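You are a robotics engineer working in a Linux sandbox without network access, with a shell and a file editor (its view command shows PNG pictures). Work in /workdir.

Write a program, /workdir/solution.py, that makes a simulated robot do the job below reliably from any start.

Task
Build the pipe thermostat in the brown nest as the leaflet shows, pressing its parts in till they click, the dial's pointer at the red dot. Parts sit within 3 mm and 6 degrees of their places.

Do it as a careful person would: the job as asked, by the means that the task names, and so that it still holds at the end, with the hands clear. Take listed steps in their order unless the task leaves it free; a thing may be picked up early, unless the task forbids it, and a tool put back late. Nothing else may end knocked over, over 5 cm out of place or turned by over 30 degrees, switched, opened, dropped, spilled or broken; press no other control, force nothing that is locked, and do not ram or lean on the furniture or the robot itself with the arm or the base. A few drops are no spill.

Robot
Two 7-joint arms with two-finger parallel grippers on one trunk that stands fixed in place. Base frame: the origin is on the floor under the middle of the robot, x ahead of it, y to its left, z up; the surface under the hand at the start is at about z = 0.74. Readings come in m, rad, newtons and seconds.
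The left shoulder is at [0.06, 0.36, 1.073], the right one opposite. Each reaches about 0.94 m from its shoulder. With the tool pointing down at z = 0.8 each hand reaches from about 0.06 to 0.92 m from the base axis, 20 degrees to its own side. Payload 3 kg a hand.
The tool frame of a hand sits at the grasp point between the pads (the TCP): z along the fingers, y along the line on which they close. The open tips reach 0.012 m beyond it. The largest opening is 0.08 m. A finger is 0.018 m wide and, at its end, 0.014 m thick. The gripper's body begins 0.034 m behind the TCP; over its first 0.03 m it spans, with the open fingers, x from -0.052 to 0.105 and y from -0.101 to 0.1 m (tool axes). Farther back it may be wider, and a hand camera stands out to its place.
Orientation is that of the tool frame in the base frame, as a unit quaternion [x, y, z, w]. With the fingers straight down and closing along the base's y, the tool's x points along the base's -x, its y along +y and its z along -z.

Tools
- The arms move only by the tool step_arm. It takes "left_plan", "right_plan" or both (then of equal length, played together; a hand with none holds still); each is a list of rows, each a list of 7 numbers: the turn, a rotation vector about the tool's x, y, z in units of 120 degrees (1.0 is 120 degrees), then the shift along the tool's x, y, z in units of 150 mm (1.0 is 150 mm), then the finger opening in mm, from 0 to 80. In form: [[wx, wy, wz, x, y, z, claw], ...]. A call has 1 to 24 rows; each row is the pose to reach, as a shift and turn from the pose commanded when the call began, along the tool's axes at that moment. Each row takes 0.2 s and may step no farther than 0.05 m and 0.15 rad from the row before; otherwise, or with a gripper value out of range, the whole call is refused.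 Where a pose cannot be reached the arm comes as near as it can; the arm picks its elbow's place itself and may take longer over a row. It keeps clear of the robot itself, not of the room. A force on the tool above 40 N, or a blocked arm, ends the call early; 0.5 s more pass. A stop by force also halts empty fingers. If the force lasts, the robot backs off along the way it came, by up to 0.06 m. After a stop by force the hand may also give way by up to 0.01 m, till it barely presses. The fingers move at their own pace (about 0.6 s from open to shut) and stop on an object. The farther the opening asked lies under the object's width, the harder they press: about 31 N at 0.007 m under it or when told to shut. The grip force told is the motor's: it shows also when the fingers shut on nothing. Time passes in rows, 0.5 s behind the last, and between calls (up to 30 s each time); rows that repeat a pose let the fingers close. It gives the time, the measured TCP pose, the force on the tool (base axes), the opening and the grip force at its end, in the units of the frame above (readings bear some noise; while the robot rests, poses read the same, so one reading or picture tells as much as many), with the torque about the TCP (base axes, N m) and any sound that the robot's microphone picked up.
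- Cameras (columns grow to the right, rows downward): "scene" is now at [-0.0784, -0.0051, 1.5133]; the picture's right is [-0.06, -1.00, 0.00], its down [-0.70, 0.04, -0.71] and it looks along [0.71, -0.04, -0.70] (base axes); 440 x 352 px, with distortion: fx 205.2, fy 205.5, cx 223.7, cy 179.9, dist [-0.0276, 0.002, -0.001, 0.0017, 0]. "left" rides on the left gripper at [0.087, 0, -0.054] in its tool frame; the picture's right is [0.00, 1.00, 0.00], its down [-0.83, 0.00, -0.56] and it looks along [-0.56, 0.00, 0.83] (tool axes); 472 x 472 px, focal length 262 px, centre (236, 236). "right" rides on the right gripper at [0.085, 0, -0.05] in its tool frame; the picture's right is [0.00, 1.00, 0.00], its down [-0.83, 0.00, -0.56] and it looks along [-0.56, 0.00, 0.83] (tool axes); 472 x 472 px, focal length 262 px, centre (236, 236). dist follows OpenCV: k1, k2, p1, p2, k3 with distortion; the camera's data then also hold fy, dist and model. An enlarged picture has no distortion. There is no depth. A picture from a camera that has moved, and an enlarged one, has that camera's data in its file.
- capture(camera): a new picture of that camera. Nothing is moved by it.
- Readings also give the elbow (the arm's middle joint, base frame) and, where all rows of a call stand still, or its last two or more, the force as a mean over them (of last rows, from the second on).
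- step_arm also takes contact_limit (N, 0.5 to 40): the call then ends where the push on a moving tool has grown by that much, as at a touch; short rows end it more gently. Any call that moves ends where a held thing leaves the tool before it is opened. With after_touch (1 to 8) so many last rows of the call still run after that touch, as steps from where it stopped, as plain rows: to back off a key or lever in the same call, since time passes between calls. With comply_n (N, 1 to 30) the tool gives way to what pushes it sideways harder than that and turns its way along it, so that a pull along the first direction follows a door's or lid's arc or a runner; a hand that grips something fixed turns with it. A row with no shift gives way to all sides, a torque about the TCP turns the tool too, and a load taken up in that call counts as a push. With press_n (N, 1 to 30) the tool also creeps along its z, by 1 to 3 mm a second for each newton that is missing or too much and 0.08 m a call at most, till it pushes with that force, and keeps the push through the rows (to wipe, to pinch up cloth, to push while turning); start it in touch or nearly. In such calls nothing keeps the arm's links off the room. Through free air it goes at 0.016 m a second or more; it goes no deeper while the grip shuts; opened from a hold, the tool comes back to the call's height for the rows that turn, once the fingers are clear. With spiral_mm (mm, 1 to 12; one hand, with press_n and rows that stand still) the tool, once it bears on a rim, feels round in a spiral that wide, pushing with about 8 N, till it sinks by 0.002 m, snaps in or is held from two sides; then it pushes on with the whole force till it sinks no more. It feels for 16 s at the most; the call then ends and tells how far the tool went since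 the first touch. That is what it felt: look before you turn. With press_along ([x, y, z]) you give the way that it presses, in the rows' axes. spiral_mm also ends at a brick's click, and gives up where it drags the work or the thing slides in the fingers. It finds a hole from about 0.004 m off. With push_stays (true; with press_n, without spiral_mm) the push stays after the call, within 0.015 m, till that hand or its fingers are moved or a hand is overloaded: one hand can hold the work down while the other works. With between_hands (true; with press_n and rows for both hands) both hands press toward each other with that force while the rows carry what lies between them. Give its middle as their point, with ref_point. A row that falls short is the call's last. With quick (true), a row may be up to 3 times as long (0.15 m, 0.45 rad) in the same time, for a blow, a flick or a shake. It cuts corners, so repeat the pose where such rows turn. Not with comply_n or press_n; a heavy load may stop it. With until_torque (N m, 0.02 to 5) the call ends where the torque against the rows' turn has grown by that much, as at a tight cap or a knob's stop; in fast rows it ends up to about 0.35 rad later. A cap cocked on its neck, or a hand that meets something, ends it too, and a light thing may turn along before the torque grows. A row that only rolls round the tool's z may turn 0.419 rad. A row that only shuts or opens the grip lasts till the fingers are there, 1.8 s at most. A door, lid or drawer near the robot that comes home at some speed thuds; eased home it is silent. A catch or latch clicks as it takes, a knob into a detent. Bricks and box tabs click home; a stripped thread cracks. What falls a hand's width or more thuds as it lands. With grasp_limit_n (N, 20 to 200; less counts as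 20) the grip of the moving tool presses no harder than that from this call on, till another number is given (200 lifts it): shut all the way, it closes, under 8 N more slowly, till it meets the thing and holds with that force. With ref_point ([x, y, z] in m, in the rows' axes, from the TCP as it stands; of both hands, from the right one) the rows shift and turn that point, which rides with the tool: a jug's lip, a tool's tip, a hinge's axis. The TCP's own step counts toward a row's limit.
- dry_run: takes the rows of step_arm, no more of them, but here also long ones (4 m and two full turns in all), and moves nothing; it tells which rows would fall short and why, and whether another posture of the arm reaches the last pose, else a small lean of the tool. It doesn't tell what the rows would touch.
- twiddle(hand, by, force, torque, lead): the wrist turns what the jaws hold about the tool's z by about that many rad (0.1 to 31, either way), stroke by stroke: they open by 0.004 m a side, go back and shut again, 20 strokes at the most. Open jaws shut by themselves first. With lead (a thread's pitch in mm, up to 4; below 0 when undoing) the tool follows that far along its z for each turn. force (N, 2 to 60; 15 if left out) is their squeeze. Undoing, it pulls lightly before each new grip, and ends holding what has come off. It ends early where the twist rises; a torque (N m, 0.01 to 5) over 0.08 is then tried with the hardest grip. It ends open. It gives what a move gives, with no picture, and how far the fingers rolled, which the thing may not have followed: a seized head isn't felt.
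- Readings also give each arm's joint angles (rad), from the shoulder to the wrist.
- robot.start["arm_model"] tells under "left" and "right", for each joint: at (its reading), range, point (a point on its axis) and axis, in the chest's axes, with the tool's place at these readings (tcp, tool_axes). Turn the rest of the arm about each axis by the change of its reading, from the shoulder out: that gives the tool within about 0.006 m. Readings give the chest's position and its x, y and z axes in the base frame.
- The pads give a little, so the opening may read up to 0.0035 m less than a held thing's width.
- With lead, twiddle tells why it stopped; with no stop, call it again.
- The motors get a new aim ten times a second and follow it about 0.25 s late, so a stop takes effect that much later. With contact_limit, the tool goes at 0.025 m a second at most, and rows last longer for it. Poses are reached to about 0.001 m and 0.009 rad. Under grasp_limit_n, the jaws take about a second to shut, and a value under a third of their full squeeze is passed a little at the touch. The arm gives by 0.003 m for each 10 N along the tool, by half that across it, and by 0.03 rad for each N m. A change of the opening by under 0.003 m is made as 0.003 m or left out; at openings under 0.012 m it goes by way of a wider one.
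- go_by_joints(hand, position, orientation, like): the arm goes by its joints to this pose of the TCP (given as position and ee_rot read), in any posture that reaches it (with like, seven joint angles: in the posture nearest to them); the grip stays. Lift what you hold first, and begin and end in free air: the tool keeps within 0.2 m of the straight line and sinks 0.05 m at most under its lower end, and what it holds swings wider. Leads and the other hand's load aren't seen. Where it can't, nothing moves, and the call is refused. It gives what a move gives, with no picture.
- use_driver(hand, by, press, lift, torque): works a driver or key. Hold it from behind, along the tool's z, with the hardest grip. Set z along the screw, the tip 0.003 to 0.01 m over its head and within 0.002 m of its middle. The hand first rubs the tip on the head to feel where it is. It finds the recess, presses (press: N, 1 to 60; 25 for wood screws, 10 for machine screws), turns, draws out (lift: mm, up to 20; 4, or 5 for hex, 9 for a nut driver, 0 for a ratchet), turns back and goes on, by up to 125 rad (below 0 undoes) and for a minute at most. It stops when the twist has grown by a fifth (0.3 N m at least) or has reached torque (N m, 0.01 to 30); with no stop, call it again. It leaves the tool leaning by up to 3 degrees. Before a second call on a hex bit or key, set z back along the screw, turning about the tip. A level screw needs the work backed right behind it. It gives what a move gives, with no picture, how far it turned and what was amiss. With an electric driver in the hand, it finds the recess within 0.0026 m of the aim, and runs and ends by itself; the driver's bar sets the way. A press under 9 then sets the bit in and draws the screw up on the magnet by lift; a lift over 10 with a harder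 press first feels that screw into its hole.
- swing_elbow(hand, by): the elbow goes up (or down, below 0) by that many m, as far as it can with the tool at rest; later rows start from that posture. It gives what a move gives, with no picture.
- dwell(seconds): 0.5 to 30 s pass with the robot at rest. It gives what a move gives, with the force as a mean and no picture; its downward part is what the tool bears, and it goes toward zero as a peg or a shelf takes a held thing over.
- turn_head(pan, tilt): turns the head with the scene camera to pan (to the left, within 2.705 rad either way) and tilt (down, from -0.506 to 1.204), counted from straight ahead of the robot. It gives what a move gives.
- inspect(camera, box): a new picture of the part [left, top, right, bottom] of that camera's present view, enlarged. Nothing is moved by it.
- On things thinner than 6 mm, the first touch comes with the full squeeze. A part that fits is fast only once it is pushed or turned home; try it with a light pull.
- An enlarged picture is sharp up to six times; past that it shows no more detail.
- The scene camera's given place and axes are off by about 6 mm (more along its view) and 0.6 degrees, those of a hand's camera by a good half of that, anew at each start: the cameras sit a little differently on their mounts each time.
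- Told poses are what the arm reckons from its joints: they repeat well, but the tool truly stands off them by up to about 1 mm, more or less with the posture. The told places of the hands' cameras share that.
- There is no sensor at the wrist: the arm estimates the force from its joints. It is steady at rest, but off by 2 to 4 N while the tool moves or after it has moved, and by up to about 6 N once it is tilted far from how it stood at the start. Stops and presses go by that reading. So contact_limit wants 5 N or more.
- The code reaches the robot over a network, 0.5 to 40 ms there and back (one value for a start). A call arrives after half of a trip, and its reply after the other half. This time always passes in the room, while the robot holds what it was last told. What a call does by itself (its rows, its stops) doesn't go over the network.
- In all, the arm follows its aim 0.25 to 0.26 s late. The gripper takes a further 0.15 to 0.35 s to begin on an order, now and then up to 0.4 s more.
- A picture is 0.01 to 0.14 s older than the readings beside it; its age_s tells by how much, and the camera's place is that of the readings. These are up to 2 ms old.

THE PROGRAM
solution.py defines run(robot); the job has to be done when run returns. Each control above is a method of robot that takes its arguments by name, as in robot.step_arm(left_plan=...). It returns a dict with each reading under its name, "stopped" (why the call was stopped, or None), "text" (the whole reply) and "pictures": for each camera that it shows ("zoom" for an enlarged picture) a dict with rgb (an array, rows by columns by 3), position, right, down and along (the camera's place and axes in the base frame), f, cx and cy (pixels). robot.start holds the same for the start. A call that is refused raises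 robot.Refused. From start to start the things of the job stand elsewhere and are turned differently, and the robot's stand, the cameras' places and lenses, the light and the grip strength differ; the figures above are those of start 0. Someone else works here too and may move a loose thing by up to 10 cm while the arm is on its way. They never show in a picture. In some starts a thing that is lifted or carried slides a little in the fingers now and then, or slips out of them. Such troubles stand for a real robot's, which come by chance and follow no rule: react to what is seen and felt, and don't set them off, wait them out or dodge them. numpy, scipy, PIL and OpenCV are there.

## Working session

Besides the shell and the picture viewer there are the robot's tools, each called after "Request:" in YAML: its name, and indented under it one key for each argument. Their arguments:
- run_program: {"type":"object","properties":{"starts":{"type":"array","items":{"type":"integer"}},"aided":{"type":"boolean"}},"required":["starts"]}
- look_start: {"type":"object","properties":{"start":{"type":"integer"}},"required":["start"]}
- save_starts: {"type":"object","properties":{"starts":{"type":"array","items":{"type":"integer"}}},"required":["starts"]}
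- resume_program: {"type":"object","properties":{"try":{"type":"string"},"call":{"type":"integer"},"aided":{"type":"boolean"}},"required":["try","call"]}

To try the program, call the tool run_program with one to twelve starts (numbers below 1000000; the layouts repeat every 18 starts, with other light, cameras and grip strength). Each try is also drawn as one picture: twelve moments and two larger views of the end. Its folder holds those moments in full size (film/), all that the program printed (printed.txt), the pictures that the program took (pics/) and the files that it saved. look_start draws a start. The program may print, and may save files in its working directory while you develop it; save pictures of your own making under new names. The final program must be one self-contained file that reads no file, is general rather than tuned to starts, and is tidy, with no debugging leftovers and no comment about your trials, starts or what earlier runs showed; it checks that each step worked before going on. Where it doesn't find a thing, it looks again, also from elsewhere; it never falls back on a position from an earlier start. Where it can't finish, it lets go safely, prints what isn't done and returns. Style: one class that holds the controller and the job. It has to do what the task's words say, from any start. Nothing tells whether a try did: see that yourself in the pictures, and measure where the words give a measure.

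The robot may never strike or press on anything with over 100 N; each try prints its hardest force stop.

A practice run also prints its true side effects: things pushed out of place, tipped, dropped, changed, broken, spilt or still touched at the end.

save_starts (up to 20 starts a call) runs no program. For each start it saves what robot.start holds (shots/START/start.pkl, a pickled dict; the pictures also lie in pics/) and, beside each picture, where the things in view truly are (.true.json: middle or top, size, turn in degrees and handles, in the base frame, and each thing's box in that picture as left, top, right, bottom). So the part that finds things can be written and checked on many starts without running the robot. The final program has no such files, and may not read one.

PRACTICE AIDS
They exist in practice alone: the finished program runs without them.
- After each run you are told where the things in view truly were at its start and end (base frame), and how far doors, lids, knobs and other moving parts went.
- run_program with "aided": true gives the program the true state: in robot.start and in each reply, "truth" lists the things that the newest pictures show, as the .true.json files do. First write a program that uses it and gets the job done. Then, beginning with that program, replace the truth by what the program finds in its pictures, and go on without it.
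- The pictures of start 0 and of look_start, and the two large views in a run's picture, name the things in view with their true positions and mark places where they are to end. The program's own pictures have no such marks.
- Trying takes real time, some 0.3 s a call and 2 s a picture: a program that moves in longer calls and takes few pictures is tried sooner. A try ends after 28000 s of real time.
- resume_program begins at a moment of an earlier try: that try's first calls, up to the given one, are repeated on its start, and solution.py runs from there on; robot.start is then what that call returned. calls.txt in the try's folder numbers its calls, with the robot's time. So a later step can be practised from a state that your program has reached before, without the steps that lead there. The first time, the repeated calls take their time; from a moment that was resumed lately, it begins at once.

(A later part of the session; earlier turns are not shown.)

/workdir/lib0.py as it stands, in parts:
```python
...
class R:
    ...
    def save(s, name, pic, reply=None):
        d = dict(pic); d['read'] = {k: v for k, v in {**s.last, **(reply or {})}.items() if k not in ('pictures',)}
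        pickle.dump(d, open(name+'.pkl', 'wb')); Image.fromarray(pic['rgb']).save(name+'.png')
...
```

View /workdir/view/a.png

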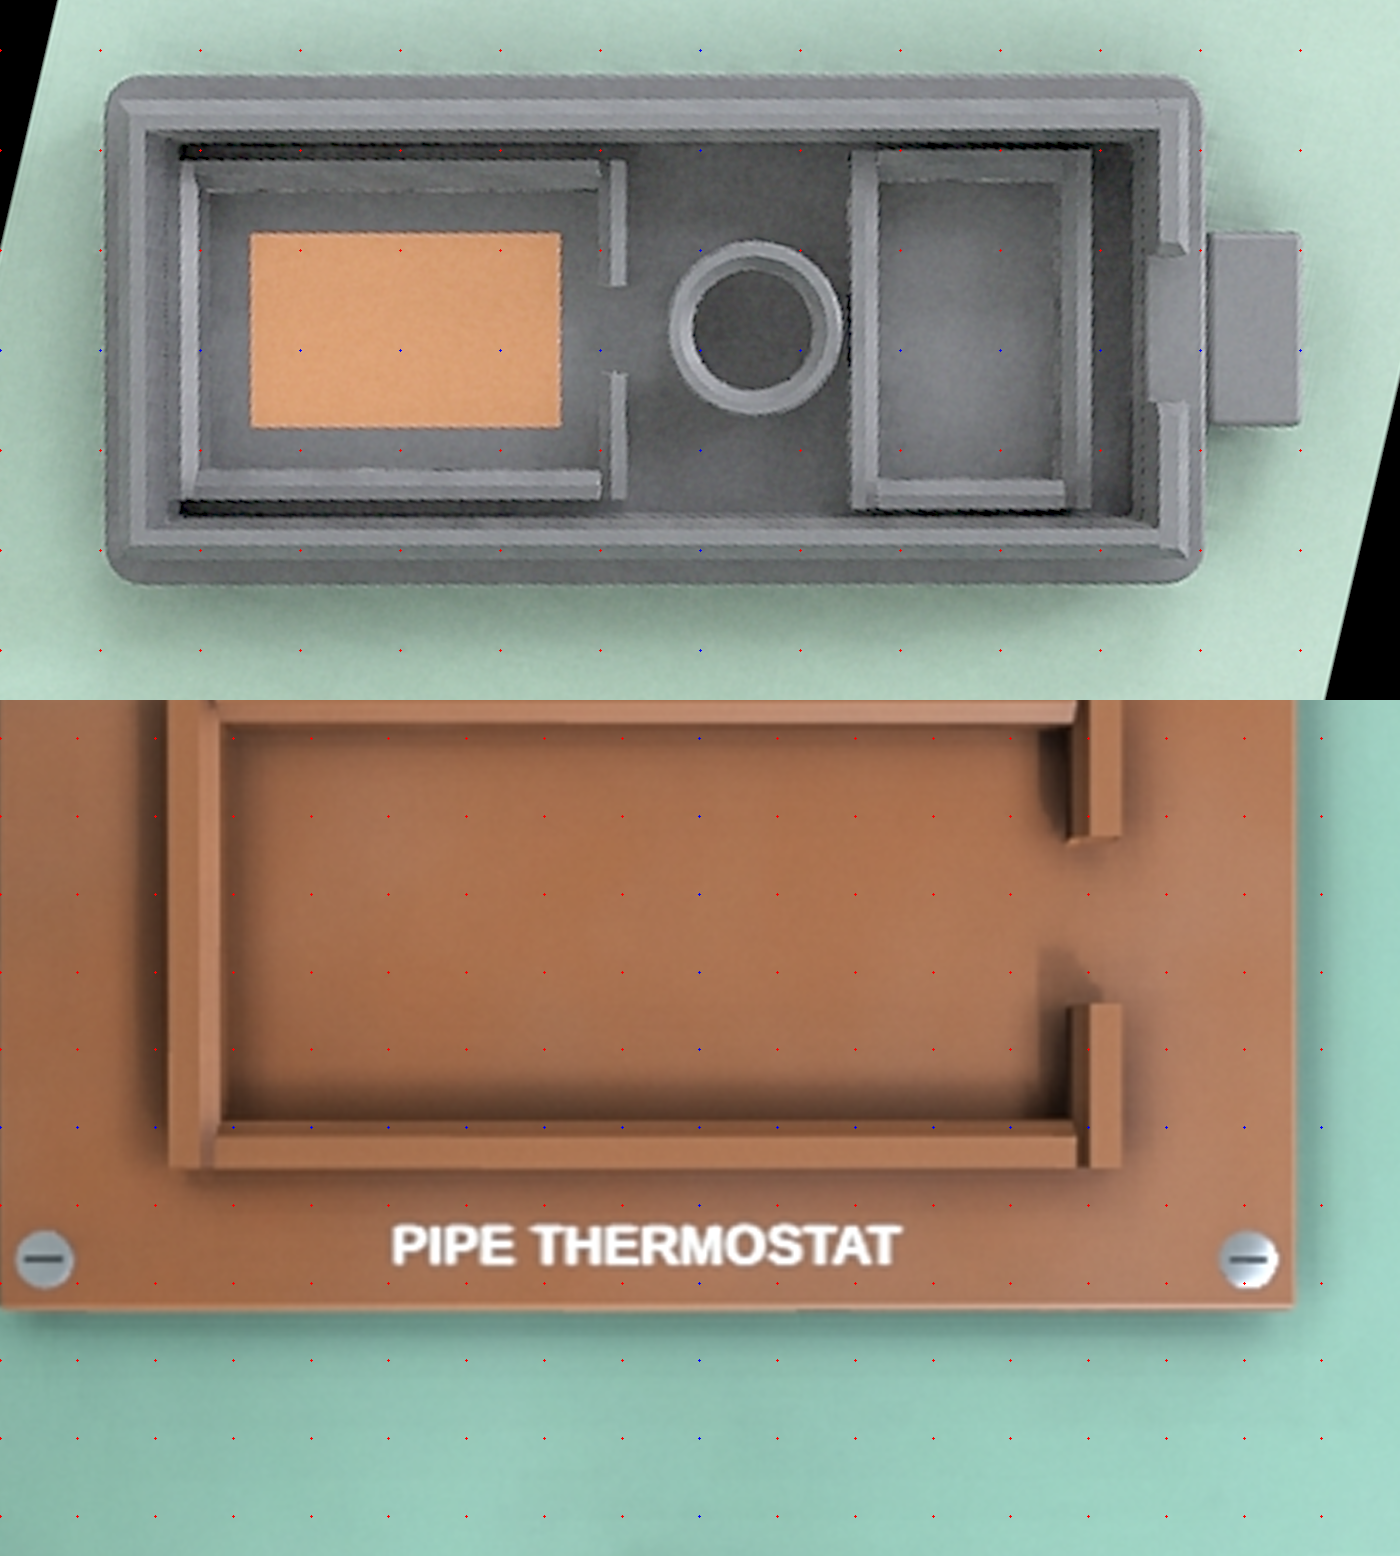

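```bash
cd /workdir; mkdir -p src; cat > src/a_geom.py <<'EOF'
"""Builds the pipe thermostat in its nest.

Every part is known by its shape.  The hand cameras fit these shapes to what they see, a planner
picks grips that the arms can reach, and each part is pressed home and checked before the next.
Lengths are in metres, except in the shapes and grips, which are given in millimetres.
"""
from types import SimpleNamespace as Record

import cv2
import numpy as np
from scipy.spatial.transform import Rotation

MM = 0.001
DEG = np.pi / 180
X, Y, Z = np.eye(3)
HANDS = ("left", "right")
TABLE_Z = 0.74
COLOURS = {"table": (110, 150, 130), "black": (42, 43, 47), "white": (195, 198, 192), "brown": (88, 62, 50),
           "nest": (140, 88, 62), "orange": (200, 112, 52), "brass": (150, 132, 50), "red": (180, 60, 60),
           "steel": (135, 145, 148)}


# ---------------------------------------------------------------------------------- poses

def pose(shift=(0, 0, 0), turn=(0, 0, 0)):
    """The 4 x 4 pose with this shift and this rotation vector or matrix."""
    result = np.eye(4)
    turn = np.array(turn, float)
    result[:3, :3] = turn if turn.ndim == 2 else Rotation.from_rotvec(turn).as_matrix()
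    result[:3, 3] = shift
    return result


def inverse(t):
    return pose(-t[:3, :3].T @ t[:3, 3], t[:3, :3].T)


def moved(t, points):
    return np.asarray(points) @ t[:3, :3].T + t[:3, 3]


def twist(t):
    """Shift and rotation vector of a pose, as six numbers."""
    return np.r_[t[:3, 3], Rotation.from_matrix(t[:3, :3]).as_rotvec()]


def unit(vectors):
    return vectors / (np.linalg.norm(vectors, axis=-1, keepdims=True) + 1e-12)


# --------------------------------------------------------------------------------- shapes

def loft(rings, colour, rounding=0.0):
    """A convex body through rings of corners: its corners, face planes and edges."""
    rings = np.array(rings, float) * MM
    count, size = rings.shape[:2]
    corners = rings.reshape(-1, 3)
    index = np.arange(count * size).reshape(count, size)
    faces = [index[0], index[-1]] + [index[[k, k, k + 1, k + 1], [i, (i + 1) % size, (i + 1) % size, i]]
                                     for k in range(count - 1) for i in range(size)]
    planes, sides = [], {}
    for face in faces:
        ring = corners[face] - corners[face].mean(0)
        normal = np.cross(ring, np.roll(ring, -1, 0)).sum(0)
        normal /= np.linalg.norm(normal) * np.sign(normal @ (corners[face].mean(0) - corners.mean(0)))
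        planes.append(np.r_[normal, -normal @ corners[face].mean(0)])
        for a, b in zip(face, np.roll(face, -1)):
            sides.setdefault((min(a, b), max(a, b)), []).append(normal)
    edges = [(corners[a], corners[b], *normals) for (a, b), normals in sides.items()]
    return Record(corners=corners, planes=np.array(planes), edges=edges, colour=colour, under=None,
                  rounding=rounding * MM)


def decal(outline, normal, colour, under):
    """A flat patch of one colour on a face of another."""
    corners = np.array(outline, float) * MM
    edges = [(a, b, normal, unit(np.cross(b - a, normal)) * np.sign(np.cross(b - a, normal) @ (a - corners.mean(0))))
             for a, b in zip(corners, np.roll(corners, -1, 0))]
    return Record(corners=corners, planes=None, edges=edges, colour=colour, under=under, rounding=0.0)


def rectangle(a0, a1, b0, b1, level, axis=2, radius=0.0):
    """Outline across an axis; a and b are the other two axes in their order."""
    outline = np.array([(a1, b1), (a0, b1), (a0, b0), (a1, b0)], float)
    if radius:
        angles = (np.arange(4)[:, None] + np.linspace(0, 1, 4)) * np.pi / 2
        centres = outline - radius * np.sign(outline - outline.mean(0))
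        outline = (centres[:, None] + radius * np.stack([np.cos(angles), np.sin(angles)], -1)).reshape(-1, 2)
    return np.insert(outline, axis, level, axis=1)


def circle(a, b, radius, level, axis=2, sides=24):
    angles = np.arange(sides) * 2 * np.pi / sides
    return np.insert(np.c_[a + radius * np.cos(angles), b + radius * np.sin(angles)], axis, level, axis=1)


def box(x0, x1, y0, y1, z0, z1, colour, rounding=0.0, radius=0.0):
    return loft([rectangle(x0, x1, y0, y1, z, 2, radius) for z in (z0, z1)], colour, rounding)


def lathe(profile, colour, a=0.0, b=0.0, axis=2):
    return loft([circle(a, b, radius, level, axis) for radius, level in profile], colour)


def rail(axis, start, end, profile, colour):
    """A bar along x or y with a cross-section of (sideways, height) corners."""
    return loft([np.insert(np.array(profile, float), axis, level, axis=1) for level in (start, end)], colour)


def fence(x, half_x, half_y, thick, z0, z1, bevel, colour, gap=0.0, outward=False):
    """Four bevelled walls round a pocket; the wall at +x may have a gap."""
    def section(inner, side):
        inside, outside = inner, inner + side * thick
        if outward:
            inside, outside, side = outside, inside, -side
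        return [(inside, z0), (outside, z0), (outside, z1), (inside + side * bevel, z1), (inside, z1 - bevel)]

    wide = half_y + thick
    ends = [(-wide, -gap), (gap, wide)] if gap else [(-wide, wide)]
    return ([rail(0, x - half_x, x + half_x, section(side * half_y, side), colour) for side in (-1, 1)]
            + [rail(1, -wide, wide, section(x - half_x, -1), colour)]
            + [rail(1, a, b, section(x + half_x, 1), colour) for a, b in ends])


def shape(pieces, spacing=1.0):
    """Joins bodies and decals into one shape with sample points along all edges."""
    names = list(COLOURS)
    rows = []
    for piece in pieces:
        for a, b, first, second in piece.edges:
            count = max(1, int(np.linalg.norm(b - a) / (spacing * MM) + 0.41))
            tail = [*unit(b - a), *first, *second, piece.rounding, names.index(piece.colour),
                    names.index(piece.under) if piece.under else -1]
            rows += [[*(a + (b - a) * (k + 0.5) / count), *tail] for k in range(count)]
    rows = np.array(rows)
    bodies = [piece for piece in pieces if piece.planes is not None]
    corners = np.vstack([body.corners for body in bodies])
    return Record(points=rows[:, :3], along=rows[:, 3:6], first=rows[:, 6:9], second=rows[:, 9:12],
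                  rounding=rows[:, 12], colour=rows[:, 13].astype(int), under=rows[:, 14].astype(int),
                  planes=np.vstack([body.planes for body in bodies]),
                  starts=np.cumsum([0] + [len(body.planes) for body in bodies[:-1]]),
                  body_colours=np.array([names.index(body.colour) for body in bodies]),
                  corners=corners, low=corners.min(0), high=corners.max(0),
                  middle=(corners.min(0) + corners.max(0)) / 2,
                  radius=np.linalg.norm(np.ptp(corners, axis=0)) / 2)


def cast(things, eye, targets):
    """Distance from the eye to the first body on the ray through each target, and that body's colour."""
    rays = unit(targets - eye)
    depth, colour = np.full(len(rays), np.inf), np.zeros(len(rays), int)
    for form, place in things:
        offset = (moved(inverse(place), eye) @ form.planes[:, :3].T + form.planes[:, 3])[None]
        slope = rays @ place[:3, :3] @ form.planes[:, :3].T
        slope[np.abs(slope) < 1e-9] = 1e-9
        crossing = -offset / slope
        enter = np.maximum.reduceat(np.where(slope < 0, crossing, -np.inf), form.starts, axis=1)
        leave = np.minimum.reduceat(np.where(slope > 0, crossing, np.inf), form.starts, axis=1)
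        enter[(enter > leave) | (enter < 0)] = np.inf
        nearer = enter.min(1) < depth
        depth[nearer], colour[nearer] = enter.min(1)[nearer], form.body_colours[enter.argmin(1)][nearer]
    return depth, colour


def project(view, points):
    local = moved(inverse(view.pose), points)
    return view.centre + view.f * local[..., :2] / np.maximum(local[..., 2:], 1e-3)


def on_level(view, pixels, z):
    """Where the rays through these pixels meet the level z."""
    rays = np.insert((np.asarray(pixels, float) - view.centre) / view.f, 2, 1.0, axis=-1) @ view.pose[:3, :3].T
    return view.pose[:3, 3] + rays * (z - view.pose[2, 3]) / np.minimum(rays[..., 2:], -1e-3)


def tones(rgb):
    """Brightness, redness and yellowness on a log scale, so that steps do not depend on the light."""
    r, g, b = np.moveaxis(np.log(np.asarray(rgb, np.float32) + 18), -1, 0)
    return np.stack([(r + g + b) / 3, 2.5 * (r - g), 1.2 * (g - b)], -1)


TONES = tones(list(COLOURS.values()))
EOF
cat > src/c_vision.py <<'EOF'
    # ------------------------------------------------------------------------ fitting shapes

    @staticmethod
    def edge_points(form, place, eye, chosen):
        """The chosen edge samples in the room, moved onto the rounded surface, and their outward direction."""
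        own_eye = moved(inverse(place), eye)
        points, first, second = form.points[chosen], form.first[chosen], form.second[chosen]
        sight = unit(own_eye - points)
        flat = form.under[chosen] >= 0
        rim = ~flat & ((sight * first).sum(1) * (sight * second).sum(1) < 0)
        across = unit(np.cross(form.along[chosen], sight))
        across *= np.sign((across * np.where(flat[:, None], second, first + second)).sum(1, keepdims=True))
        surface = np.where(rim[:, None], across, unit(first + second))
        points = points + form.rounding[chosen, None] * (surface - first - second)
        return moved(place, points), across @ place[:3, :3].T

    def visible_edges(self, form, place, view, others=()):
        """Edge samples that the view shows, each with the step of tone that is expected across it."""
        eye = view.pose[:3, 3]
        sight = unit(moved(inverse(place), eye) - form.points)
        first, second = (sight * form.first).sum(1), (sight * form.second).sum(1)
        flat = form.under >= 0
        rim = ~flat & (first * second < 0)
        crease = ~flat & (np.minimum(first, second) > 0.05) & ((form.first * form.second).sum(1) < 0.8)
        chosen = np.flatnonzero(rim | crease | flat & (first > 0.2))
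        points, across = self.edge_points(form, place, eye, chosen)
        pixels = project(view, points)
        distance = np.linalg.norm(points - eye, axis=1)
        things = [(form, place), *others]
        inner = cast(things, eye, points - 0.3 * MM * across)[0]
        outer, behind = cast(things, eye, points + 0.6 * MM * across)
        floor = (eye[2] - TABLE_Z) / np.maximum(unit(eye - points)[:, 2], 1e-3)
        behind = np.where(flat[chosen], form.under[chosen], np.where(outer < floor, behind, 0))
        keep = ((np.minimum(inner, outer) > distance - 2.5 * MM) & (inner < distance + 8 * MM)
                & (pixels > 4).all(1) & (pixels < np.array(view.rgb.shape[1::-1]) - 5).all(1))
        normals = unit(project(view, points + 0.1 * MM * across) - pixels)
        tangents = unit(project(view, points + 0.1 * MM * form.along[chosen] @ place[:3, :3].T) - pixels)
        normals = unit(normals - tangents * (normals * tangents).sum(1, keepdims=True))
        step = np.where(crease[chosen, None], 0, TONES[behind] - TONES[form.colour[chosen]])
        return Record(chosen=chosen[keep], pixels=pixels[keep], normals=normals[keep], step=step[keep],
                      strong=np.abs(step[keep]).sum(1) > 0.1, scale=view.f / distance[keep])

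    @staticmethod
    def measure_edges(view, edges, reach):
        """Looks up to reach across each edge; gives the offset in pixels and how clear the edge is."""
        pitch = max(0.5, reach * np.median(edges.scale) / 14)
        count = max(4, int(reach * np.median(edges.scale) / pitch + 1))
        half = max(1, int(round(2.0 / pitch)))
        offsets = np.arange(-count - half - 2, count + half + 3) * pitch
        line = edges.pixels[:, None] + offsets[:, None] * edges.normals[:, None]
        sideways = edges.normals[:, None, ::-1] * (1, -1) * max(1.2, pitch)
        rgb = sum(cv2.remap(view.rgb, (line + k * sideways).astype(np.float32), None, cv2.INTER_LINEAR,
                            borderMode=cv2.BORDER_REPLICATE).astype(np.float32) for k in (-1, 0, 1)) / 3
        tone = tones(rgb)
        jump = (tone[:, 2 * half:] - tone[:, :-2 * half])[:, 2:-2]
        expected = edges.step / ((edges.step ** 2).sum(1, keepdims=True) + 1e-6)
        clear = np.where(edges.strong[:, None], np.einsum("nsc,nc->ns", jump, expected) / 0.5,
                         np.abs(jump[..., 0]) / 0.35)
        slope = np.linalg.norm(rgb[:, 2:] - rgb[:, :-2], axis=-1)[:, half - 1:len(offsets) - half - 1]
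        peak = (slope[:, 2:-2] >= slope[:, 1:-3]) & (slope[:, 2:-2] >= slope[:, 3:-1])
        merit = np.tanh(np.maximum(clear, 0)) * peak * np.exp(-0.8 * (np.arange(-count, count + 1) / count) ** 2)
        best, rows = merit.argmax(1), np.arange(len(rgb))
        window = slope[rows[:, None], best[:, None] + np.arange(5)]
        window = (window - 0.7 * window.min(1, keepdims=True)) ** 2 + 1e-6
        offset = (best - count + window @ np.arange(-2, 3) / window.sum(1)) * pitch
        return offset, np.clip(clear[rows, best], 0, 1) * peak[rows, best]

    def fit(self, form, place, views, axes, spread, others=(), reaches=(2.5, 1.5, 0.8, 0.5, 0.5), prior=None):
        """Moves a shape onto its edges in the views, held to a prior pose by a spread along the axes."""
        frame = pose(moved(place, form.middle), axes)
        start = place if prior is None else prior
        state = twist(inverse(frame) @ place @ inverse(start) @ frame)
        stiffness = np.diag(1 / np.square(spread))
        support = 0.0
        for reach in reaches:
            slopes, misses, weights, strong = [], [], [], []
            for view in views:
                edges = self.visible_edges(form, place, view, others)
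                if len(edges.chosen) < 8:
                    continue
                offset, clear = self.measure_edges(view, edges, reach * MM)
                points = self.edge_points(form, place, view.pose[:3, 3], edges.chosen)[0]
                nudges = [frame @ pose(d[:3], d[3:]) @ inverse(frame) for d in np.eye(6) * 1e-5]
                slopes.append(np.stack([((project(view, moved(nudge, points)) - edges.pixels) * edges.normals).sum(1)
                                        for nudge in nudges], 1) * 1e5 / edges.scale[:, None])
                misses.append(offset / edges.scale)
                weights.append(clear)
                strong.append(np.where(edges.strong, np.maximum(0.4 * MM, 1.2 / edges.scale), 0))
            if not slopes:
                return Record(place=place, support=0.0, seen=0)
            slopes, misses, clear, band = (np.concatenate(a) for a in (slopes, misses, weights, strong))
            weights = clear ** 2 * np.where(band > 0, 1, 0.25)
            weights *= 25 * len(views) / max(weights.sum(), 25) / (0.15 * MM) ** 2
            change = np.zeros(6)
            for width in (1.0, 0.6, 0.4, 0.3):
                robust = weights / (1 + ((misses - slopes @ change) / (width * reach * MM)) ** 2) ** 2
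                change = np.linalg.solve(slopes.T @ (robust[:, None] * slopes) + stiffness,
                                         slopes.T @ (robust * misses) - stiffness @ state)
            state = state + change
            place = frame @ pose(state[:3], state[3:]) @ inverse(frame) @ start
            support = (clear * (np.abs(misses - slopes @ change) < band)).sum() / max((band > 0).sum(), 1)
        return Record(place=place, support=support, seen=int((band > 0).sum()))

    def search(self, form, places, view, radius, others=(), keep=4):
        """Slides each of the places across the picture by up to radius; gives those that match best."""
        middle = moved(places[0], form.middle)
        scale = view.f / np.linalg.norm(middle - view.pose[:3, 3])
        shrink = min(1.0, 1 / (scale * max(0.6 * MM, form.radius / 45, radius / 40)))
        small = cv2.resize(view.rgb, None, fx=shrink, fy=shrink, interpolation=cv2.INTER_AREA)
        span = int(radius * scale * shrink) + 1
        tone = np.pad(tones(cv2.GaussianBlur(small.astype(np.float32), (0, 0), 0.7)),
                      ((span + 2,) * 2, (span + 2,) * 2, (0, 0)), mode="edge")
        rightward, downward = (np.gradient(tone, axis=axis) * 3 for axis in (1, 0))
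        maps, found = {}, []
        for place in places:
            edges = self.visible_edges(form, place, view, others)
            strong = np.flatnonzero(edges.strong)
            strong = strong[::len(strong) // 150 + 1]
            total = np.zeros((2 * span + 1,) * 2, np.float32)
            for k in strong:
                way = int(round(np.arctan2(edges.normals[k, 1], edges.normals[k, 0]) * 8 / np.pi)) % 16
                key = (way, *edges.step[k])
                if key not in maps:
                    jump = rightward * np.cos(way * np.pi / 8) + downward * np.sin(way * np.pi / 8)
                    match = jump @ edges.step[k] / (edges.step[k] @ edges.step[k])
                    maps[key] = np.clip(match / 0.5 - 0.1, 0, 1).astype(np.float32)
                u, v = ((edges.pixels[k] + 0.5) * shrink).astype(int) + 2
                total += maps[key][v:v + 2 * span + 1, u:u + 2 * span + 1]
            if len(strong) > 15:
                v, u = np.unravel_index(total.argmax(), total.shape)
                middle = moved(place, form.middle)
                there = on_level(view, project(view, middle) + (np.array([u, v]) - span) / shrink, middle[2])
                found.append((total[v, u] / len(strong), pose(there - middle) @ place))
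        best = []
        for _, place in sorted(found, key=lambda item: -item[0]):
            if len(best) < keep and all(np.linalg.norm(twist(inverse(b) @ place)[3:]) > 20 * DEG for b in best):
                best.append(place)
        return best
EOF
cat > dev/pm.py <<'EOF'
# parametrised shapes, for measuring
import sys; sys.path.insert(0,'/workdir')
exec(open('/workdir/src/a_geom.py').read()+"\nclass V:\n"+open('/workdir/src/c_vision.py').read())
import pickle, glob
from PIL import Image
P0=dict(
 nest=dict(hx=85,hy=50,h=8,r=0.8,ix=56.4,iy=26.4,t=6,rh=14,bv=2,gap=11,sx=79,sy=44,sr=3.8,sh=8.8),
 base=dict(hx=56,hy=26,rad=4,h=8,fl=3,wx=50.6,wy=20.6,wt=2.8,wh=16,bv=1.2,gap=7.5,tx=66,ty=10,th=8,cx=-26,cw=16,ch=10,px=20.3,py=14.3,pt=2.7,ph=9,pb=1.5,sx=10,sr=8.8,sh=13,si=7.8,qx=32,qw=9.3,qh=15.3,qz=9),
 switch=dict(hx=20,hy=14,h=22,r=0.8,nx=24,ny=4,nz=9,sx=0,sr=3,sh=42,cr=6,chh=25,tz0=12,tz1=19,ty0=4,ty1=10,bx=18,by0=8,by1=12,bh=23),
 term=dict(hx=9,hy=15,h=22,r=0.8,pitch=9,hw=2.6,hz=13,sx=4.3,sr=2.5),
 pilot=dict(r=6,c=1,h1=28,h2=34.5,r2=3.8,h=37),
 grom=dict(hy=10,h=19,t=3,g=2,r=0.8,ny=7,nz=17,nz0=0,cz=9.5,r0=7.5,r1=5,cx=14),
 cover=dict(hx=56,hy=26,h=28,rad=4,sx=-26,sr=4.8,px=10,pr=6.7,dy=21,dr=2.4,ny=7.5,nz=17),
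 dial=dict(r=15.6,h1=13.7,r2=14.5,h=15,pw=1.2,p0=2,p1=14.5),
 pad=dict(hx=9,z0=-6,z1=12,rad=4,t=9.3,y0=0))
def make(name,p):
    p=Record(**p)
    if name=='nest': return [box(-p.hx,p.hx,-p.hy,p.hy,0,p.h,'nest',p.r),*fence(0,p.ix,p.iy,p.t,p.h,p.rh,p.bv,'nest',p.gap)]+[decal(circle(a*p.sx,b*p.sy,p.sr,p.sh,sides=12),Z,'steel','nest') for a in (-1,1) for b in (-1,1)]
    if name=='base': return [box(-p.hx,p.hx,-p.hy,p.hy,0,p.fl,'black',0,p.rad),
        *[loft([np.vstack([rectangle(-p.hx,p.hx,-p.hy,p.hy,z,2,p.rad)[:8],[(-p.hx,p.wy,z),(p.hx,p.wy,z)]])*(1,s,1) for z in (p.fl,p.h)],'black') for s in (-1,1)],
        box(-p.hx,-p.wx,-p.wy,p.wy,p.fl,p.h,'black'),box(p.wx,p.hx,-p.wy,p.wy,p.fl,p.h,'black'),
        *fence(0,p.wx,p.wy,p.wt,p.h,p.wh,p.bv,'black',p.gap,True),box(p.hx,p.tx,-p.ty,p.ty,0,p.th,'black',0.6),
        *fence(p.cx,p.px,p.py,p.pt,p.fl,p.ph,p.pb,'black',4.4),*fence(p.qx,p.qw,p.qh,p.pt,p.fl,p.qz,p.pb,'black'),
        lathe([(p.sr,p.fl),(p.sr,p.sh)],'black',p.sx),
        decal(rectangle(p.cx-p.cw,p.cx+p.cw,-p.ch,p.ch,p.fl+0.1),Z,'orange','black')]
    if name=='switch': return [box(-p.hx,p.hx,-p.hy,p.hy,0,p.h,'brown',p.r),box(p.hx-1,p.nx,-p.ny,p.ny,0,p.nz,'brown',0.5),
        lathe([(p.cr,p.h),(p.cr,p.chh)],'brass',p.sx),lathe([(p.sr,p.chh),(p.sr,p.sh-1.2),(p.sr-1,p.sh)],'brass',p.sx),
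        box(-p.bx,p.bx,p.by0,p.by1,p.h,p.bh,'steel')]+[decal(rectangle(s*p.ty0,s*p.ty1,p.tz0,p.tz1,p.hx+0.2,0),X,'brass','brown') for s in (-1,1)]
    if name=='term': return [box(-p.hx,p.hx,-p.hy,p.hy,0,p.h,'white',p.r)]+[decal(rectangle(k*p.pitch-p.hw,k*p.pitch+p.hw,p.hz-p.hw,p.hz+p.hw,s*(p.hx+0.05),0),s*X,'black','white') for s in (-1,1) for k in (-1,0,1)]+[decal(circle(s*p.sx,k*p.pitch,p.sr,p.h+0.3,sides=12),Z,'brass','white') for s in (-1,1) for k in (-1,0,1)]
    if name=='pilot': return [lathe([(p.r-p.c,0),(p.r,p.c),(p.r,p.h1)],'white'),lathe([(p.r,p.h1),(p.r,p.h2),(p.r2,p.h)],'orange')]
    if name=='grom': return [box(-p.g-p.t,-p.g,-p.hy,p.hy,0,p.h,'black',p.r),box(p.g,p.g+p.t,-p.hy,p.hy,0,p.h,'black',p.r),box(-p.g,p.g,-p.ny,p.ny,p.nz0,p.nz,'black'),lathe([(p.r0,p.g+p.t),(p.r1,p.cx)],'black',0,p.cz,0)]
    if name=='cover': return [box(-p.hx,p.hx,-p.hy,p.hy,0,p.h,'white',0,p.rad),decal(circle(p.sx,0,p.sr,p.h),Z,'black','white'),decal(circle(p.px,0,p.pr,p.h),Z,'black','white'),decal(circle(p.sx,p.dy,p.dr,p.h,sides=12),Z,'red','white')]
    if name=='dial': return [lathe([(p.r,0),(p.r,p.h1),(p.r2,p.h)],'black'),decal(rectangle(-p.pw,p.pw,p.p0,p.p1,p.h+0.1),Z,'white','black')]
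v=V()
def mkview(d):
    R=Rotation.from_matrix(np.c_[d['right'],d['down'],d['along']]).as_matrix()
    return Record(rgb=d['rgb'],pose=pose(d['position'],R),f=d['f'],centre=np.array([d['cx'],d['cy']])-0.5)
def load(f): return mkview(pickle.load(open(f,'rb')))
def draw(form,place,view,others=(),S=1.5,gain=1.3,im=None):
    if im is None: im=cv2.resize((255*(view.rgb/255.)**(1/gain)).astype('u1'),None,fx=S,fy=S,interpolation=cv2.INTER_CUBIC)
    e=v.visible_edges(form,place,view,others)
    for p,s in zip(e.pixels,e.strong):
        cv2.circle(im,tuple((((p+0.5)*S-0.5)*8).astype(int).tolist()),8,(255,0,0) if s else (0,90,255),-1,cv2.LINE_AA,3)
    return im
def sheet(ims,cols,out):
    h=max(i.shape[0] for i in ims); w=max(i.shape[1] for i in ims)
    W=np.zeros((h*((len(ims)+cols-1)//cols),w*cols,3),'u1')
    for k,i in enumerate(ims): W[k//cols*h:k//cols*h+i.shape[0],k%cols*w:k%cols*w+i.shape[1]]=i
    Image.fromarray(W).save(out)
def rest(form,turn,xy,yaw):
    R=pose(turn=Z*yaw)@pose(turn=turn); c=moved(R,form.corners); m=moved(R,form.middle)
    return pose([xy[0]-m[0],xy[1]-m[1],TABLE_Z-c[:,2].min()])@R
EOF
cat > dev/init.py <<'EOF'
from pm import *
import time
D='/workdir/runs/006_start0/'
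C=dict(nest=((0.7727,-0.013),[(0,0,0)]),base=((0.733,0.208),[(0,0,0)]),switch=((0.844,0.358),[X*np.pi/2,-X*np.pi/2]),term=((0.64,-0.034),[Y*np.pi/2]),pilot=((0.58,-0.018),[Y*np.pi/2]),grom=((0.663,-0.148),[(0,0,0)]),cover=((0.8,-0.394),[(0,0,0)]),dial=((0.737,-0.225),[(0,0,0)]))
out={}; ims=[]
for n,(xy,turns) in C.items():
    form=shape(make(n,P0[n]),1.5 if n in('nest','base','cover') else 1.0)
    for f in sorted(glob.glob(D+n+'_*.pkl')):
        vw=load(f); t=time.time()
        c=v.search(form,[rest(form,tr,xy,y*DEG) for tr in turns for y in range(0,360,6)],vw,0.012); t1=time.time()
        r=[v.fit(form,p,[vw],np.eye(3),[0.02,0.02,0.004,0.003,0.003,0.3]) for p in c]; b=max(r,key=lambda r:r.support)
        print(f.split('/')[-1],len(form.points),np.round([x.support for x in r],2),np.round(moved(b.place,form.middle)*1000,1),np.round(Rotation.from_matrix(b.place[:3,:3]).as_rotvec()/DEG,1),'%.1f %.1f'%(t1-t,time.time()-t1))
        out[f]=(n,b.place)
pickle.dump(out,open('init.pkl','wb'))
EOF
cd dev; python3 init.py
```

```text
nest_0.pkl 2053 [0.67 0.66 0.05 0.05] [770.9 -14.5 744.9] [  0.1  -0.1 -90.1] 0.3 0.1
nest_180.pkl 2053 [0.93 0.93 0.08 0.05] [767.4 -15.1 744.9] [-0.  -0.  89.8] 0.2 0.1
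nest_90.pkl 2053 [0.93 0.93 0.07 0.05] [769.9 -12.  744.4] [  0.1   0.  -90.2] 0.2 0.1
nest_top.pkl 2053 [0.91 0.91 0.05 0.08] [772.4 -13.2 745.4] [  0.   0. -90.] 0.2 0.1
nest_topl.pkl 2053 [0.93 0.92 0.09 0.08] [772.3 -14.7 747. ] [ 0.   0.  89.9] 0.2 0.1
nest_topr.pkl 2053 [0.92 0.93 0.07 0.09] [772.3 -13.4 746.7] [  0.  -0. -90.] 0.2 0.1
base_-180.pkl 3860 [0.78 0.53 0.11 0.1 ] [732.7 205.4 748.3] [   0.    -0.  -166.9] 0.9 0.4
base_-90.pkl 3860 [0.42 0.37 0.09 0.11] [736.8 206.9 746. ] [   0.    -0.  -167.8] 0.9 0.4
base_0.pkl 3860 [0.69 0.51 0.1  0.11] [734.5 210.7 746.7] [  -0.    -0.  -166.8] 0.9 0.4
base_90.pkl 3860 [0.28 0.35 0.09 0.08] [731.3 207.8 747.4] [-0.  -0.  12.9] 0.9 0.4
base_top.pkl 3860 [0.91 0.62 0.09 0.11] [733.  205.7 746.7] [   0.    0. -167.] 0.9 0.4
switch_-180.pkl 1264 [0.82 0.64 0.16 0.19] [842.7 355.  752.2] [  33.2 -107.9 -107.7] 0.3 0.1
switch_-90.pkl 1264 [0.71 0.69 0.55 0.25] [846.7 355.7 751.7] [  33.1 -107.8 -107.9] 0.3 0.1
switch_0.pkl 1264 [0.79 0.71 0.54 0.49] [846.2 360.4 752.4] [  33.2 -107.7 -107.8] 0.3 0.1
switch_90.pkl 1264 [0.95 0.86 0.54 0.39] [841.8 359.7 752.1] [  33.  -107.8 -107.9] 0.3 0.1
switch_top.pkl 1264 [0.85 0.59 0.21 0.13] [842.4 355.5 751.3] [  33.  -107.9 -107.9] 0.3 0.1
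term_-10.pkl 472 [0.68 0.66 0.44 0.28] [642.8 -32.  747.4] [ 87.4  55.5 -87.4] 0.1 0.0
term_-100.pkl 472 [0.72 0.46 0.42 0.42] [643.1 -36.3 747.4] [ 87.5  55.4 -87.5] 0.1 0.0
term_-190.pkl 472 [0.68 0.66 0.44 0.18] [638.9 -36.7 747.5] [ 87.4  55.4 -87.4] 0.1 0.0
term_60.pkl 472 [0.73 0.74 0.38 0.39] [639.3 -32.3 747.7] [-50.2  79.5  50.2] 0.1 0.0
term_top.pkl 472 [0.69 0.68 0.37 0.35] [639.9 -36.9 747.9] [ 87.6  55.3 -87.6] 0.1 0.0
pilot_-70.pkl 1032 [0.87 0.64 0.74 0.17] [582.3 -21.5 736.4] [-17.2  88.8  17.2] 0.1 0.0
pilot_110.pkl 1032 [0.91 0.65 0.23 0.91] [579.7 -12.9 736.2] [-17.3  88.8  17.3] 0.1 0.0
pilot_20.pkl 1032 [0.92 0.55 0.92 0.47] [585.7 -15.8 736.6] [-17.3  88.8  17.3] 0.1 0.0
pilot_200.pkl 1032 [0.9  0.73 0.24 0.18] [576.6 -18.8 736.3] [-17.3  88.7  17.3] 0.1 0.0
pilot_top.pkl 1032 [0.88 0.63 0.88 0.75] [582.7 -16.6 735.9] [-17.3  88.8  17.3] 0.1 0.0
grom_-25.pkl 764 [0.71 0.47 0.48 0.31] [ 667.7 -148.1  742.2] [ 0.  -0.  65.3] 0.1 0.0
grom_-70.pkl 764 [0.76 0.44 0.35 0.3 ] [ 665.5 -150.3  740.8] [-0.  -0.  64.7] 0.1 0.0
grom_155.pkl 764 [0.72 0.45 0.48 0.35] [ 661.2 -145.1  741.4] [ 0.  -0.  65.1] 0.1 0.0
grom_20.pkl 764 [0.79 0.56 0.34 0.26] [ 669.1 -145.   740.1] [-0.  -0.  65.6] 0.1 0.0
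grom_200.pkl 764 [0.78 0.36 0.3  0.36] [ 660.7 -147.8  740.2] [-0.   0.  65.7] 0.1 0.0
grom_65.pkl 764 [0.65 0.97 0.32 0.31] [ 666.7 -142.5  739. ] [-0.  -0.  65.4] 0.1 0.0
grom_top.pkl 764 [0.9  0.35 0.4  0.23] [ 666.  -145.7  740.8] [-0.   0.  65.3] 0.1 0.0
cover_-70.pkl 780 [0.99 0.55 0.16 0.13] [ 802.4 -397.3  744.6] [ -0.   -0.  -23.4] 0.1 0.0
cover_0.pkl 780 [0.95 0.48 0.11 0.12] [ 806.1 -393.3  744.6] [  0.   -0.  -23.4] 0.1 0.0
cover_160.pkl 780 [0.94 0.75 0.1  0.15] [ 796.6 -391.2  744. ] [ -0.   -0.1 -23.5] 0.1 0.0
cover_90.pkl 780 [0.97 0.81 0.08 0.09] [ 801.4 -388.1  743.9] [  0.   -0.  -23.3] 0.1 0.0
cover_top.pkl 780 [1.   0.79 0.14 0.13] [ 803.4 -393.2  743.5] [  0.   -0.  -23.4] 0.1 0.0
dial_-70.pkl 700 [0.91 0.72 0.71 0.7 ] [ 739.1 -227.7  739.8] [-0.   0.  11.8] 0.1 0.0
dial_110.pkl 700 [0.9  0.9  0.66 0.66] [ 737.  -221.3  739.5] [-0.  -0.  11.5] 0.1 0.0
dial_20.pkl 700 [0.94 0.94 0.7  0.7 ] [ 741.5 -223.4  739.7] [ 0.  -0.  12.4] 0.1 0.0
dial_200.pkl 700 [0.89 0.87 0.69 0.67] [ 734.5 -225.7  739.4] [ 0.   0.  11.6] 0.1 0.0
dial_top.pkl 700 [0.96 0.96 0.76 0.74] [ 739.9 -223.4  738.6] [ 0.  -0.  11.6] 0.1 0.0
```

```bash
cd /workdir/dev; cat > dims.py <<'EOF'
from pm import *
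import copy
init=pickle.load(open('init.pkl','rb'))
good=dict(nest='nest_90',base='base_top',switch='switch_90',term='term_top',pilot='pilot_top',grom='grom_top',cover='cover_top',dial='dial_top')
hand=dict(nest=1,base=0,switch=0,term=0,pilot=1,grom=1,cover=1,dial=1)
free=dict(nest='hx hy h ix iy t rh bv gap sx sy sr sh',base='rad h fl wx wy wt wh tx ty th cx cw ch sx sr sh qx qz ph px py qw qh',switch='hx hy h nx ny nz sx sr sh cr chh tz0 tz1 ty0 ty1 bx by0 by1 bh r',term='hx hy h pitch hw hz sx sr r',pilot='r c h1 h2 r2 h',grom='hy h t g ny nz cz r0 r1 cx r',cover='rad sx sr px pr dy dr h',dial='r h1 r2 h pw p0 p1')
import os
if os.path.exists('dims.pkl'): P,T,cam=pickle.load(open('dims.pkl','rb'))
else:
    P=copy.deepcopy(P0); cam=np.zeros((2,7)); cam[1,:3]=[0,0,-0.008]; T={}
    for n,g in good.items():
        t=[v_[1] for k,v_ in init.items() if g+'.pkl' in k][0]; form=shape(make(n,P[n])); t=pose([0,0,TABLE_Z-moved(t,form.corners)[:,2].min()])@t; T[n]=t
    T['term']=T['term']
raw={n:[load(f) for f in init if init[f][0]==n and not f.endswith(('topl.pkl','topr.pkl'))] for n in good}
def cv(view,c): return Record(rgb=view.rgb,pose=view.pose@pose(c[:3],c[3:6]),f=view.f*(1+c[6]),centre=view.centre)
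sp=lambda n:1.5 if n in('nest','base','cover') else 0.7
def place(n,form,x):
    t=pose([x[0],x[1],0])@T[n]; t[:3,:3]=pose(turn=Z*x[2])[:3,:3]@t[:3,:3]
    return pose([0,0,TABLE_Z-moved(t,form.corners)[:,2].min()])@t
reaches=[float(a) for a in sys.argv[2:]]; dofree=int(sys.argv[1])
for reach in reaches:
    cols={}; blocks=[]
    def col(k): return cols.setdefault(k,len(cols))
    for n in good:
        form=shape(make(n,P[n]),sp(n)); t=place(n,form,[0,0,0]); h=hand[n]
        alts={k:shape(make(n,{**P[n],k:P[n][k]+1e-3}),sp(n)) for k in (free[n].split() if dofree else [])}
        for i,w in enumerate(raw[n]):
            vw=cv(w,cam[h]); e=v.visible_edges(form,t,vw); off,cl=v.measure_edges(vw,e,reach*MM)
            def d(form_,t_,vw_): return ((project(vw_,v.edge_points(form_,t_,vw_.pose[:3,3],e.chosen)[0])-e.pixels)*e.normals).sum(1)/e.scale/MM
            J={}
            for j in range(7): J[col(('cam',h,j))]=d(form,t,cv(w,cam[h]+1e-6*np.eye(7)[j]))/1e-3
            for j in range(3): J[col((n,j))]=d(form,place(n,form,1e-6*np.eye(3)[j]),vw)/1e-3
            for j in range(3): J[col(('vw',n,i,j))]=d(form,pose(1e-6*np.eye(3)[j])@t,vw)/1e-3
            for k,a in alts.items():
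                if len(a.points)==len(form.points): J[col((n,k))]=d(a,place(n,a,[0,0,0]),vw)/1e-3
            wt=cl**2*np.where(e.strong,1,0.3); blocks.append((n,J,off/e.scale/MM,wt*200/max(wt.sum(),200)))
    N=len(cols); x=np.zeros(N)
    prior=np.zeros(N); p0=np.zeros(N)
    for k,i in cols.items():
        if k[0]=='cam': prior[i]=1/(8 if k[2]<3 else 8 if k[2]<6 else 3)**2; p0[i]=cam[k[1],k[2]]*1000
        elif k[0]=='vw': prior[i]=1/0.25**2
        elif isinstance(k[1],str): prior[i]=1/2.**2; p0[i]=P[k[0]][k[1]]-P0[k[0]][k[1]]
        else: prior[i]=1e-4
    for wd in (1,0.5,0.3,0.3):
        H=np.diag(prior); g=-prior*p0; rms={}
        for n,J,r,wt in blocks:
            idx=list(J); A=np.stack([J[i] for i in idx],1); e=r-A@x[idx]; w=wt/(1+(e/(wd*reach))**2)**2/0.3**2
            H[np.ix_(idx,idx)]+=A.T@(w[:,None]*A); g[idx]+=A.T@(w*r); rms.setdefault(n,[]).append(np.sqrt((w*e*e).sum()/w.sum()))
        x=np.linalg.solve(H,g)
    for k,i in cols.items():
        if k[0]=='cam': cam[k[1],k[2]]+=x[i]/1000
        elif k[0]!='vw' and isinstance(k[1],str): P[k[0]][k[1]]+=x[i]
    for n in good: T[n]=place(n,shape(make(n,P[n]),sp(n)),[x[cols[(n,j)]]/1000 for j in range(3)])
    print(reach,{n:round(np.mean(r),3) for n,r in rms.items()})
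print(np.round(cam*1000,2))
for n in good:
    print(n,np.round(moved(T[n],shape(make(n,P[n])).middle)*1000,1),' '.join('%s=%.2f'%(k,P[n][k]) for k in free[n].split()))
    print('    view offs',[np.round([x[cols[('vw',n,i,j)]] for j in range(3)],1).tolist() for i in range(len(raw[n]))])
pickle.dump((P,T,cam),open('dims.pkl','wb'))
for n in good:
    form=shape(make(n,P[n]),sp(n))
    for i,w in enumerate(raw[n]): Image.fromarray(draw(form,pose([x[cols[('vw',n,i,j)]]/1000 for j in range(3)])@T[n],cv(w,cam[hand[n]]))).save(f'/workdir/view/d_{n}{i}.png')
EOF
rm -f dims.pkl; python3 dims.py 0 6 5 4 3 2 1.5 1.5 | grep -v offs;  python3 dims.py 1 2.5 2 2 1.5 1.5 1 1 0.7 0.7 0.5
```

```text
6.0 {'nest': np.float64(0.696), 'base': np.float64(0.928), 'switch': np.float64(0.457), 'term': np.float64(0.445), 'pilot': np.float64(0.352), 'grom': np.float64(0.527), 'cover': np.float64(0.305), 'dial': np.float64(0.324)}
5.0 {'nest': np.float64(0.608), 'base': np.float64(0.667), 'switch': np.float64(0.341), 'term': np.float64(0.424), 'pilot': np.float64(0.236), 'grom': np.float64(0.343), 'cover': np.float64(0.237), 'dial': np.float64(0.262)}
4.0 {'nest': np.float64(0.551), 'base': np.float64(0.571), 'switch': np.float64(0.308), 'term': np.float64(0.367), 'pilot': np.float64(0.202), 'grom': np.float64(0.291), 'cover': np.float64(0.202), 'dial': np.float64(0.217)}
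3.0 {'nest': np.float64(0.509), 'base': np.float64(0.459), 'switch': np.float64(0.254), 'term': np.float64(0.295), 'pilot': np.float64(0.169), 'grom': np.float64(0.235), 'cover': np.float64(0.164), 'dial': np.float64(0.169)}
2.0 {'nest': np.float64(0.388), 'base': np.float64(0.328), 'switch': np.float64(0.196), 'term': np.float64(0.2), 'pilot': np.float64(0.135), 'grom': np.float64(0.192), 'cover': np.float64(0.139), 'dial': np.float64(0.121)}
1.5 {'nest': np.float64(0.312), 'base': np.float64(0.251), 'switch': np.float64(0.161), 'term': np.float64(0.147), 'pilot': np.float64(0.104), 'grom': np.float64(0.16), 'cover': np.float64(0.118), 'dial': np.float64(0.1)}
1.5 {'nest': np.float64(0.23), 'base': np.float64(0.25), 'switch': np.float64(0.162), 'term': np.float64(0.147), 'pilot': np.float64(0.099), 'grom': np.float64(0.157), 'cover': np.float64(0.102), 'dial': np.float64(0.102)}
[[-1.97 -2.03 -2.35 -9.34 -3.61 -1.88  1.91]
 [ 0.25  1.5  -9.49 -0.2   0.13 11.14 -2.39]]
nest [770.  -16.4 747.1] hx=85.00 hy=50.00 h=8.00 ix=56.40 iy=26.40 t=6.00 rh=14.00 bv=2.00 gap=11.00 sx=79.00 sy=44.00 sr=3.80 sh=8.80
base [733.5 208.4 748. ] rad=4.00 h=8.00 fl=3.00 wx=50.60 wy=20.60 wt=2.80 wh=16.00 tx=66.00 ty=10.00 th=8.00 cx=-26.00 cw=16.00 ch=10.00 sx=10.00 sr=8.80 sh=13.00 qx=32.00 qz=9.00 ph=9.00 px=20.30 py=14.30 qw=9.30 qh=15.30
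switch [844.2 357.9 754. ] hx=20.00 hy=14.00 h=22.00 nx=24.00 ny=4.00 nz=9.00 sx=0.00 sr=3.00 sh=42.00 cr=6.00 chh=25.00 tz0=12.00 tz1=19.00 ty0=4.00 ty1=10.00 bx=18.00 by0=8.00 by1=12.00 bh=23.00 r=0.80
term [640.8 -34.4 749. ] hx=9.00 hy=15.00 h=22.00 pitch=9.00 hw=2.60 hz=13.00 sx=4.30 sr=2.50 r=0.80
pilot [581.1 -17.3 746. ] r=6.00 c=1.00 h1=28.00 h2=34.50 r2=3.80 h=37.00
grom [ 664.6 -146.5  749.5] hy=10.00 h=19.00 t=3.00 g=2.00 ny=7.00 nz=17.00 cz=9.50 r0=7.50 r1=5.00 cx=14.00 r=0.80
cover [ 801.3 -392.9  754. ] rad=4.00 sx=-26.00 sr=4.80 px=10.00 pr=6.70 dy=21.00 dr=2.40 h=28.00
dial [ 738.1 -224.5  747.5] r=15.60 h1=13.70 r2=14.50 h=15.00 pw=1.20 p0=2.00 p1=14.50
2.5 {'nest': np.float64(0.31), 'base': np.float64(0.354), 'switch': np.float64(0.157), 'term': np.float64(0.141), 'pilot': np.float64(0.094), 'grom': np.float64(0.141), 'cover': np.float64(0.107), 'dial': np.float64(0.141)}
2.0 {'nest': np.float64(0.202), 'base': np.float64(0.252), 'switch': np.float64(0.132), 'term': np.float64(0.13), 'pilot': np.float64(0.081), 'grom': np.float64(0.132), 'cover': np.float64(0.086), 'dial': np.float64(0.118)}
2.0 {'nest': np.float64(0.191), 'base': np.float64(0.27), 'switch': np.float64(0.136), 'term': np.float64(0.129), 'pilot': np.float64(0.078), 'grom': np.float64(0.133), 'cover': np.float64(0.085), 'dial': np.float64(0.11)}
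1.5 {'nest': np.float64(0.156), 'base': np.float64(0.214), 'switch': np.float64(0.107), 'term': np.float64(0.119), 'pilot': np.float64(0.063), 'grom': np.float64(0.101), 'cover': np.float64(0.069), 'dial': np.float64(0.089)}
1.5 {'nest': np.float64(0.151), 'base': np.float64(0.212), 'switch': np.float64(0.107), 'term': np.float64(0.118), 'pilot': np.float64(0.062), 'grom': np.float64(0.1), 'cover': np.float64(0.069), 'dial': np.float64(0.089)}
1.0 {'nest': np.float64(0.109), 'base': np.float64(0.147), 'switch': np.float64(0.076), 'term': np.float64(0.1), 'pilot': np.float64(0.048), 'grom': np.float64(0.077), 'cover': np.float64(0.059), 'dial': np.float64(0.067)}
1.0 {'nest': np.float64(0.108), 'base': np.float64(0.146), 'switch': np.float64(0.076), 'term': np.float64(0.101), 'pilot': np.float64(0.047), 'grom': np.float64(0.077), 'cover': np.float64(0.058), 'dial': np.float64(0.067)}
0.7 {'nest': np.float64(0.087), 'base': np.float64(0.113), 'switch': np.float64(0.058), 'term': np.float64(0.082), 'pilot': np.float64(0.037), 'grom': np.float64(0.063), 'cover': np.float64(0.053), 'dial': np.float64(0.056)}
0.7 {'nest': np.float64(0.086), 'base': np.float64(0.11), 'switch': np.float64(0.059), 'term': np.float64(0.082), 'pilot': np.float64(0.037), 'grom': np.float64(0.062), 'cover': np.float64(0.054), 'dial': np.float64(0.056)}
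0.5 {'nest': np.float64(0.071), 'base': np.float64(0.08), 'switch': np.float64(0.048), 'term': np.float64(0.061), 'pilot': np.float64(0.032), 'grom': np.float64(0.054), 'cover': np.float64(0.048), 'dial': np.float64(0.049)}
[[ -1.84  -0.83   1.99  -2.01  -4.04  -2.89   0.18]
 [ -0.89   1.77 -11.45   0.62   5.91  -8.61   2.91]]
nest [771.3 -13.8 747.2] hx=87.44 hy=51.59 h=10.32 ix=56.36 iy=26.41 t=6.85 rh=14.21 bv=-0.00 gap=10.96 sx=80.88 sy=45.02 sr=3.95 sh=10.70
    view offs [[0.1, 0.1, 0.0], [-0.1, -0.3, -0.2], [-0.0, -0.0, -0.1], [0.0, 0.2, 0.3]]
base [734.1 208.5 746.5] rad=5.77 h=3.12 fl=3.63 wx=49.14 wy=19.50 wt=4.52 wh=12.99 tx=65.08 ty=9.68 th=8.26 cx=-25.43 cw=15.83 ch=9.91 sx=10.09 sr=8.67 sh=11.21 qx=32.02 qz=8.71 ph=9.63 px=19.95 py=15.14 qw=9.55 qh=15.09
    view offs [[-0.1, -0.1, 0.0], [0.1, 0.2, -0.1], [0.1, -0.2, 0.1], [-0.0, 0.0, -0.1], [-0.1, -0.0, 0.1]]
switch [844.3 357.9 753.8] hx=19.70 hy=13.81 h=21.86 nx=23.56 ny=3.66 nz=8.02 sx=0.09 sr=2.72 sh=41.38 cr=5.90 chh=24.89 tz0=10.90 tz1=18.78 ty0=4.70 ty1=10.84 bx=17.60 by0=5.39 by1=12.36 bh=21.89 r=1.61
    view offs [[0.0, -0.2, -0.1], [-0.1, 0.1, 0.0], [0.2, 0.0, 0.2], [0.1, 0.1, 0.1], [-0.1, 0.0, -0.0]]
term [640.8 -34.4 748.9] hx=8.87 hy=14.75 h=21.65 pitch=9.81 hw=2.70 hz=11.95 sx=4.53 sr=2.76 r=1.10
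    view offs [[0.0, 0.1, -0.1], [-0.1, 0.1, -0.1], [-0.0, 0.0, 0.0], [0.1, -0.2, -0.1], [0.0, -0.1, 0.0]]
pilot [580.9 -17.4 746. ] r=6.04 c=1.12 h1=28.03 h2=34.15 r2=3.90 h=36.56
    view offs [[-0.2, 0.0, -0.1], [0.0, -0.0, -0.1], [0.2, 0.1, 0.2], [-0.1, -0.0, 0.0], [0.1, -0.1, 0.0]]
grom [ 664.6 -146.6  749.4] hy=9.98 h=18.72 t=3.21 g=1.98 ny=6.70 nz=17.67 cz=8.37 r0=7.78 r1=5.30 cx=14.01 r=1.00
    view offs [[0.1, -0.0, 0.1], [-0.3, -0.1, 0.1], [-0.2, -0.2, 0.0], [0.3, 0.2, 0.1], [0.1, 0.0, -0.1], [-0.0, -0.2, -0.1], [-0.1, 0.3, -0.0]]
cover [ 801.3 -392.9  754.1] rad=3.77 sx=-26.06 sr=4.89 px=9.91 pr=6.88 dy=21.04 dr=2.42 h=28.09
    view offs [[-0.1, 0.0, 0.3], [0.1, -0.0, 0.2], [-0.3, -0.2, -0.2], [-0.2, 0.1, -0.3], [0.4, 0.1, 0.2]]
dial [ 738.1 -224.4  747.6] r=15.73 h1=14.07 r2=14.77 h=15.23 pw=1.26 p0=1.93 p1=14.65
    view offs [[-0.0, 0.0, 0.1], [-0.1, -0.2, -0.1], [0.0, -0.1, 0.1], [-0.2, -0.1, 0.0], [0.2, 0.3, -0.0]]
```

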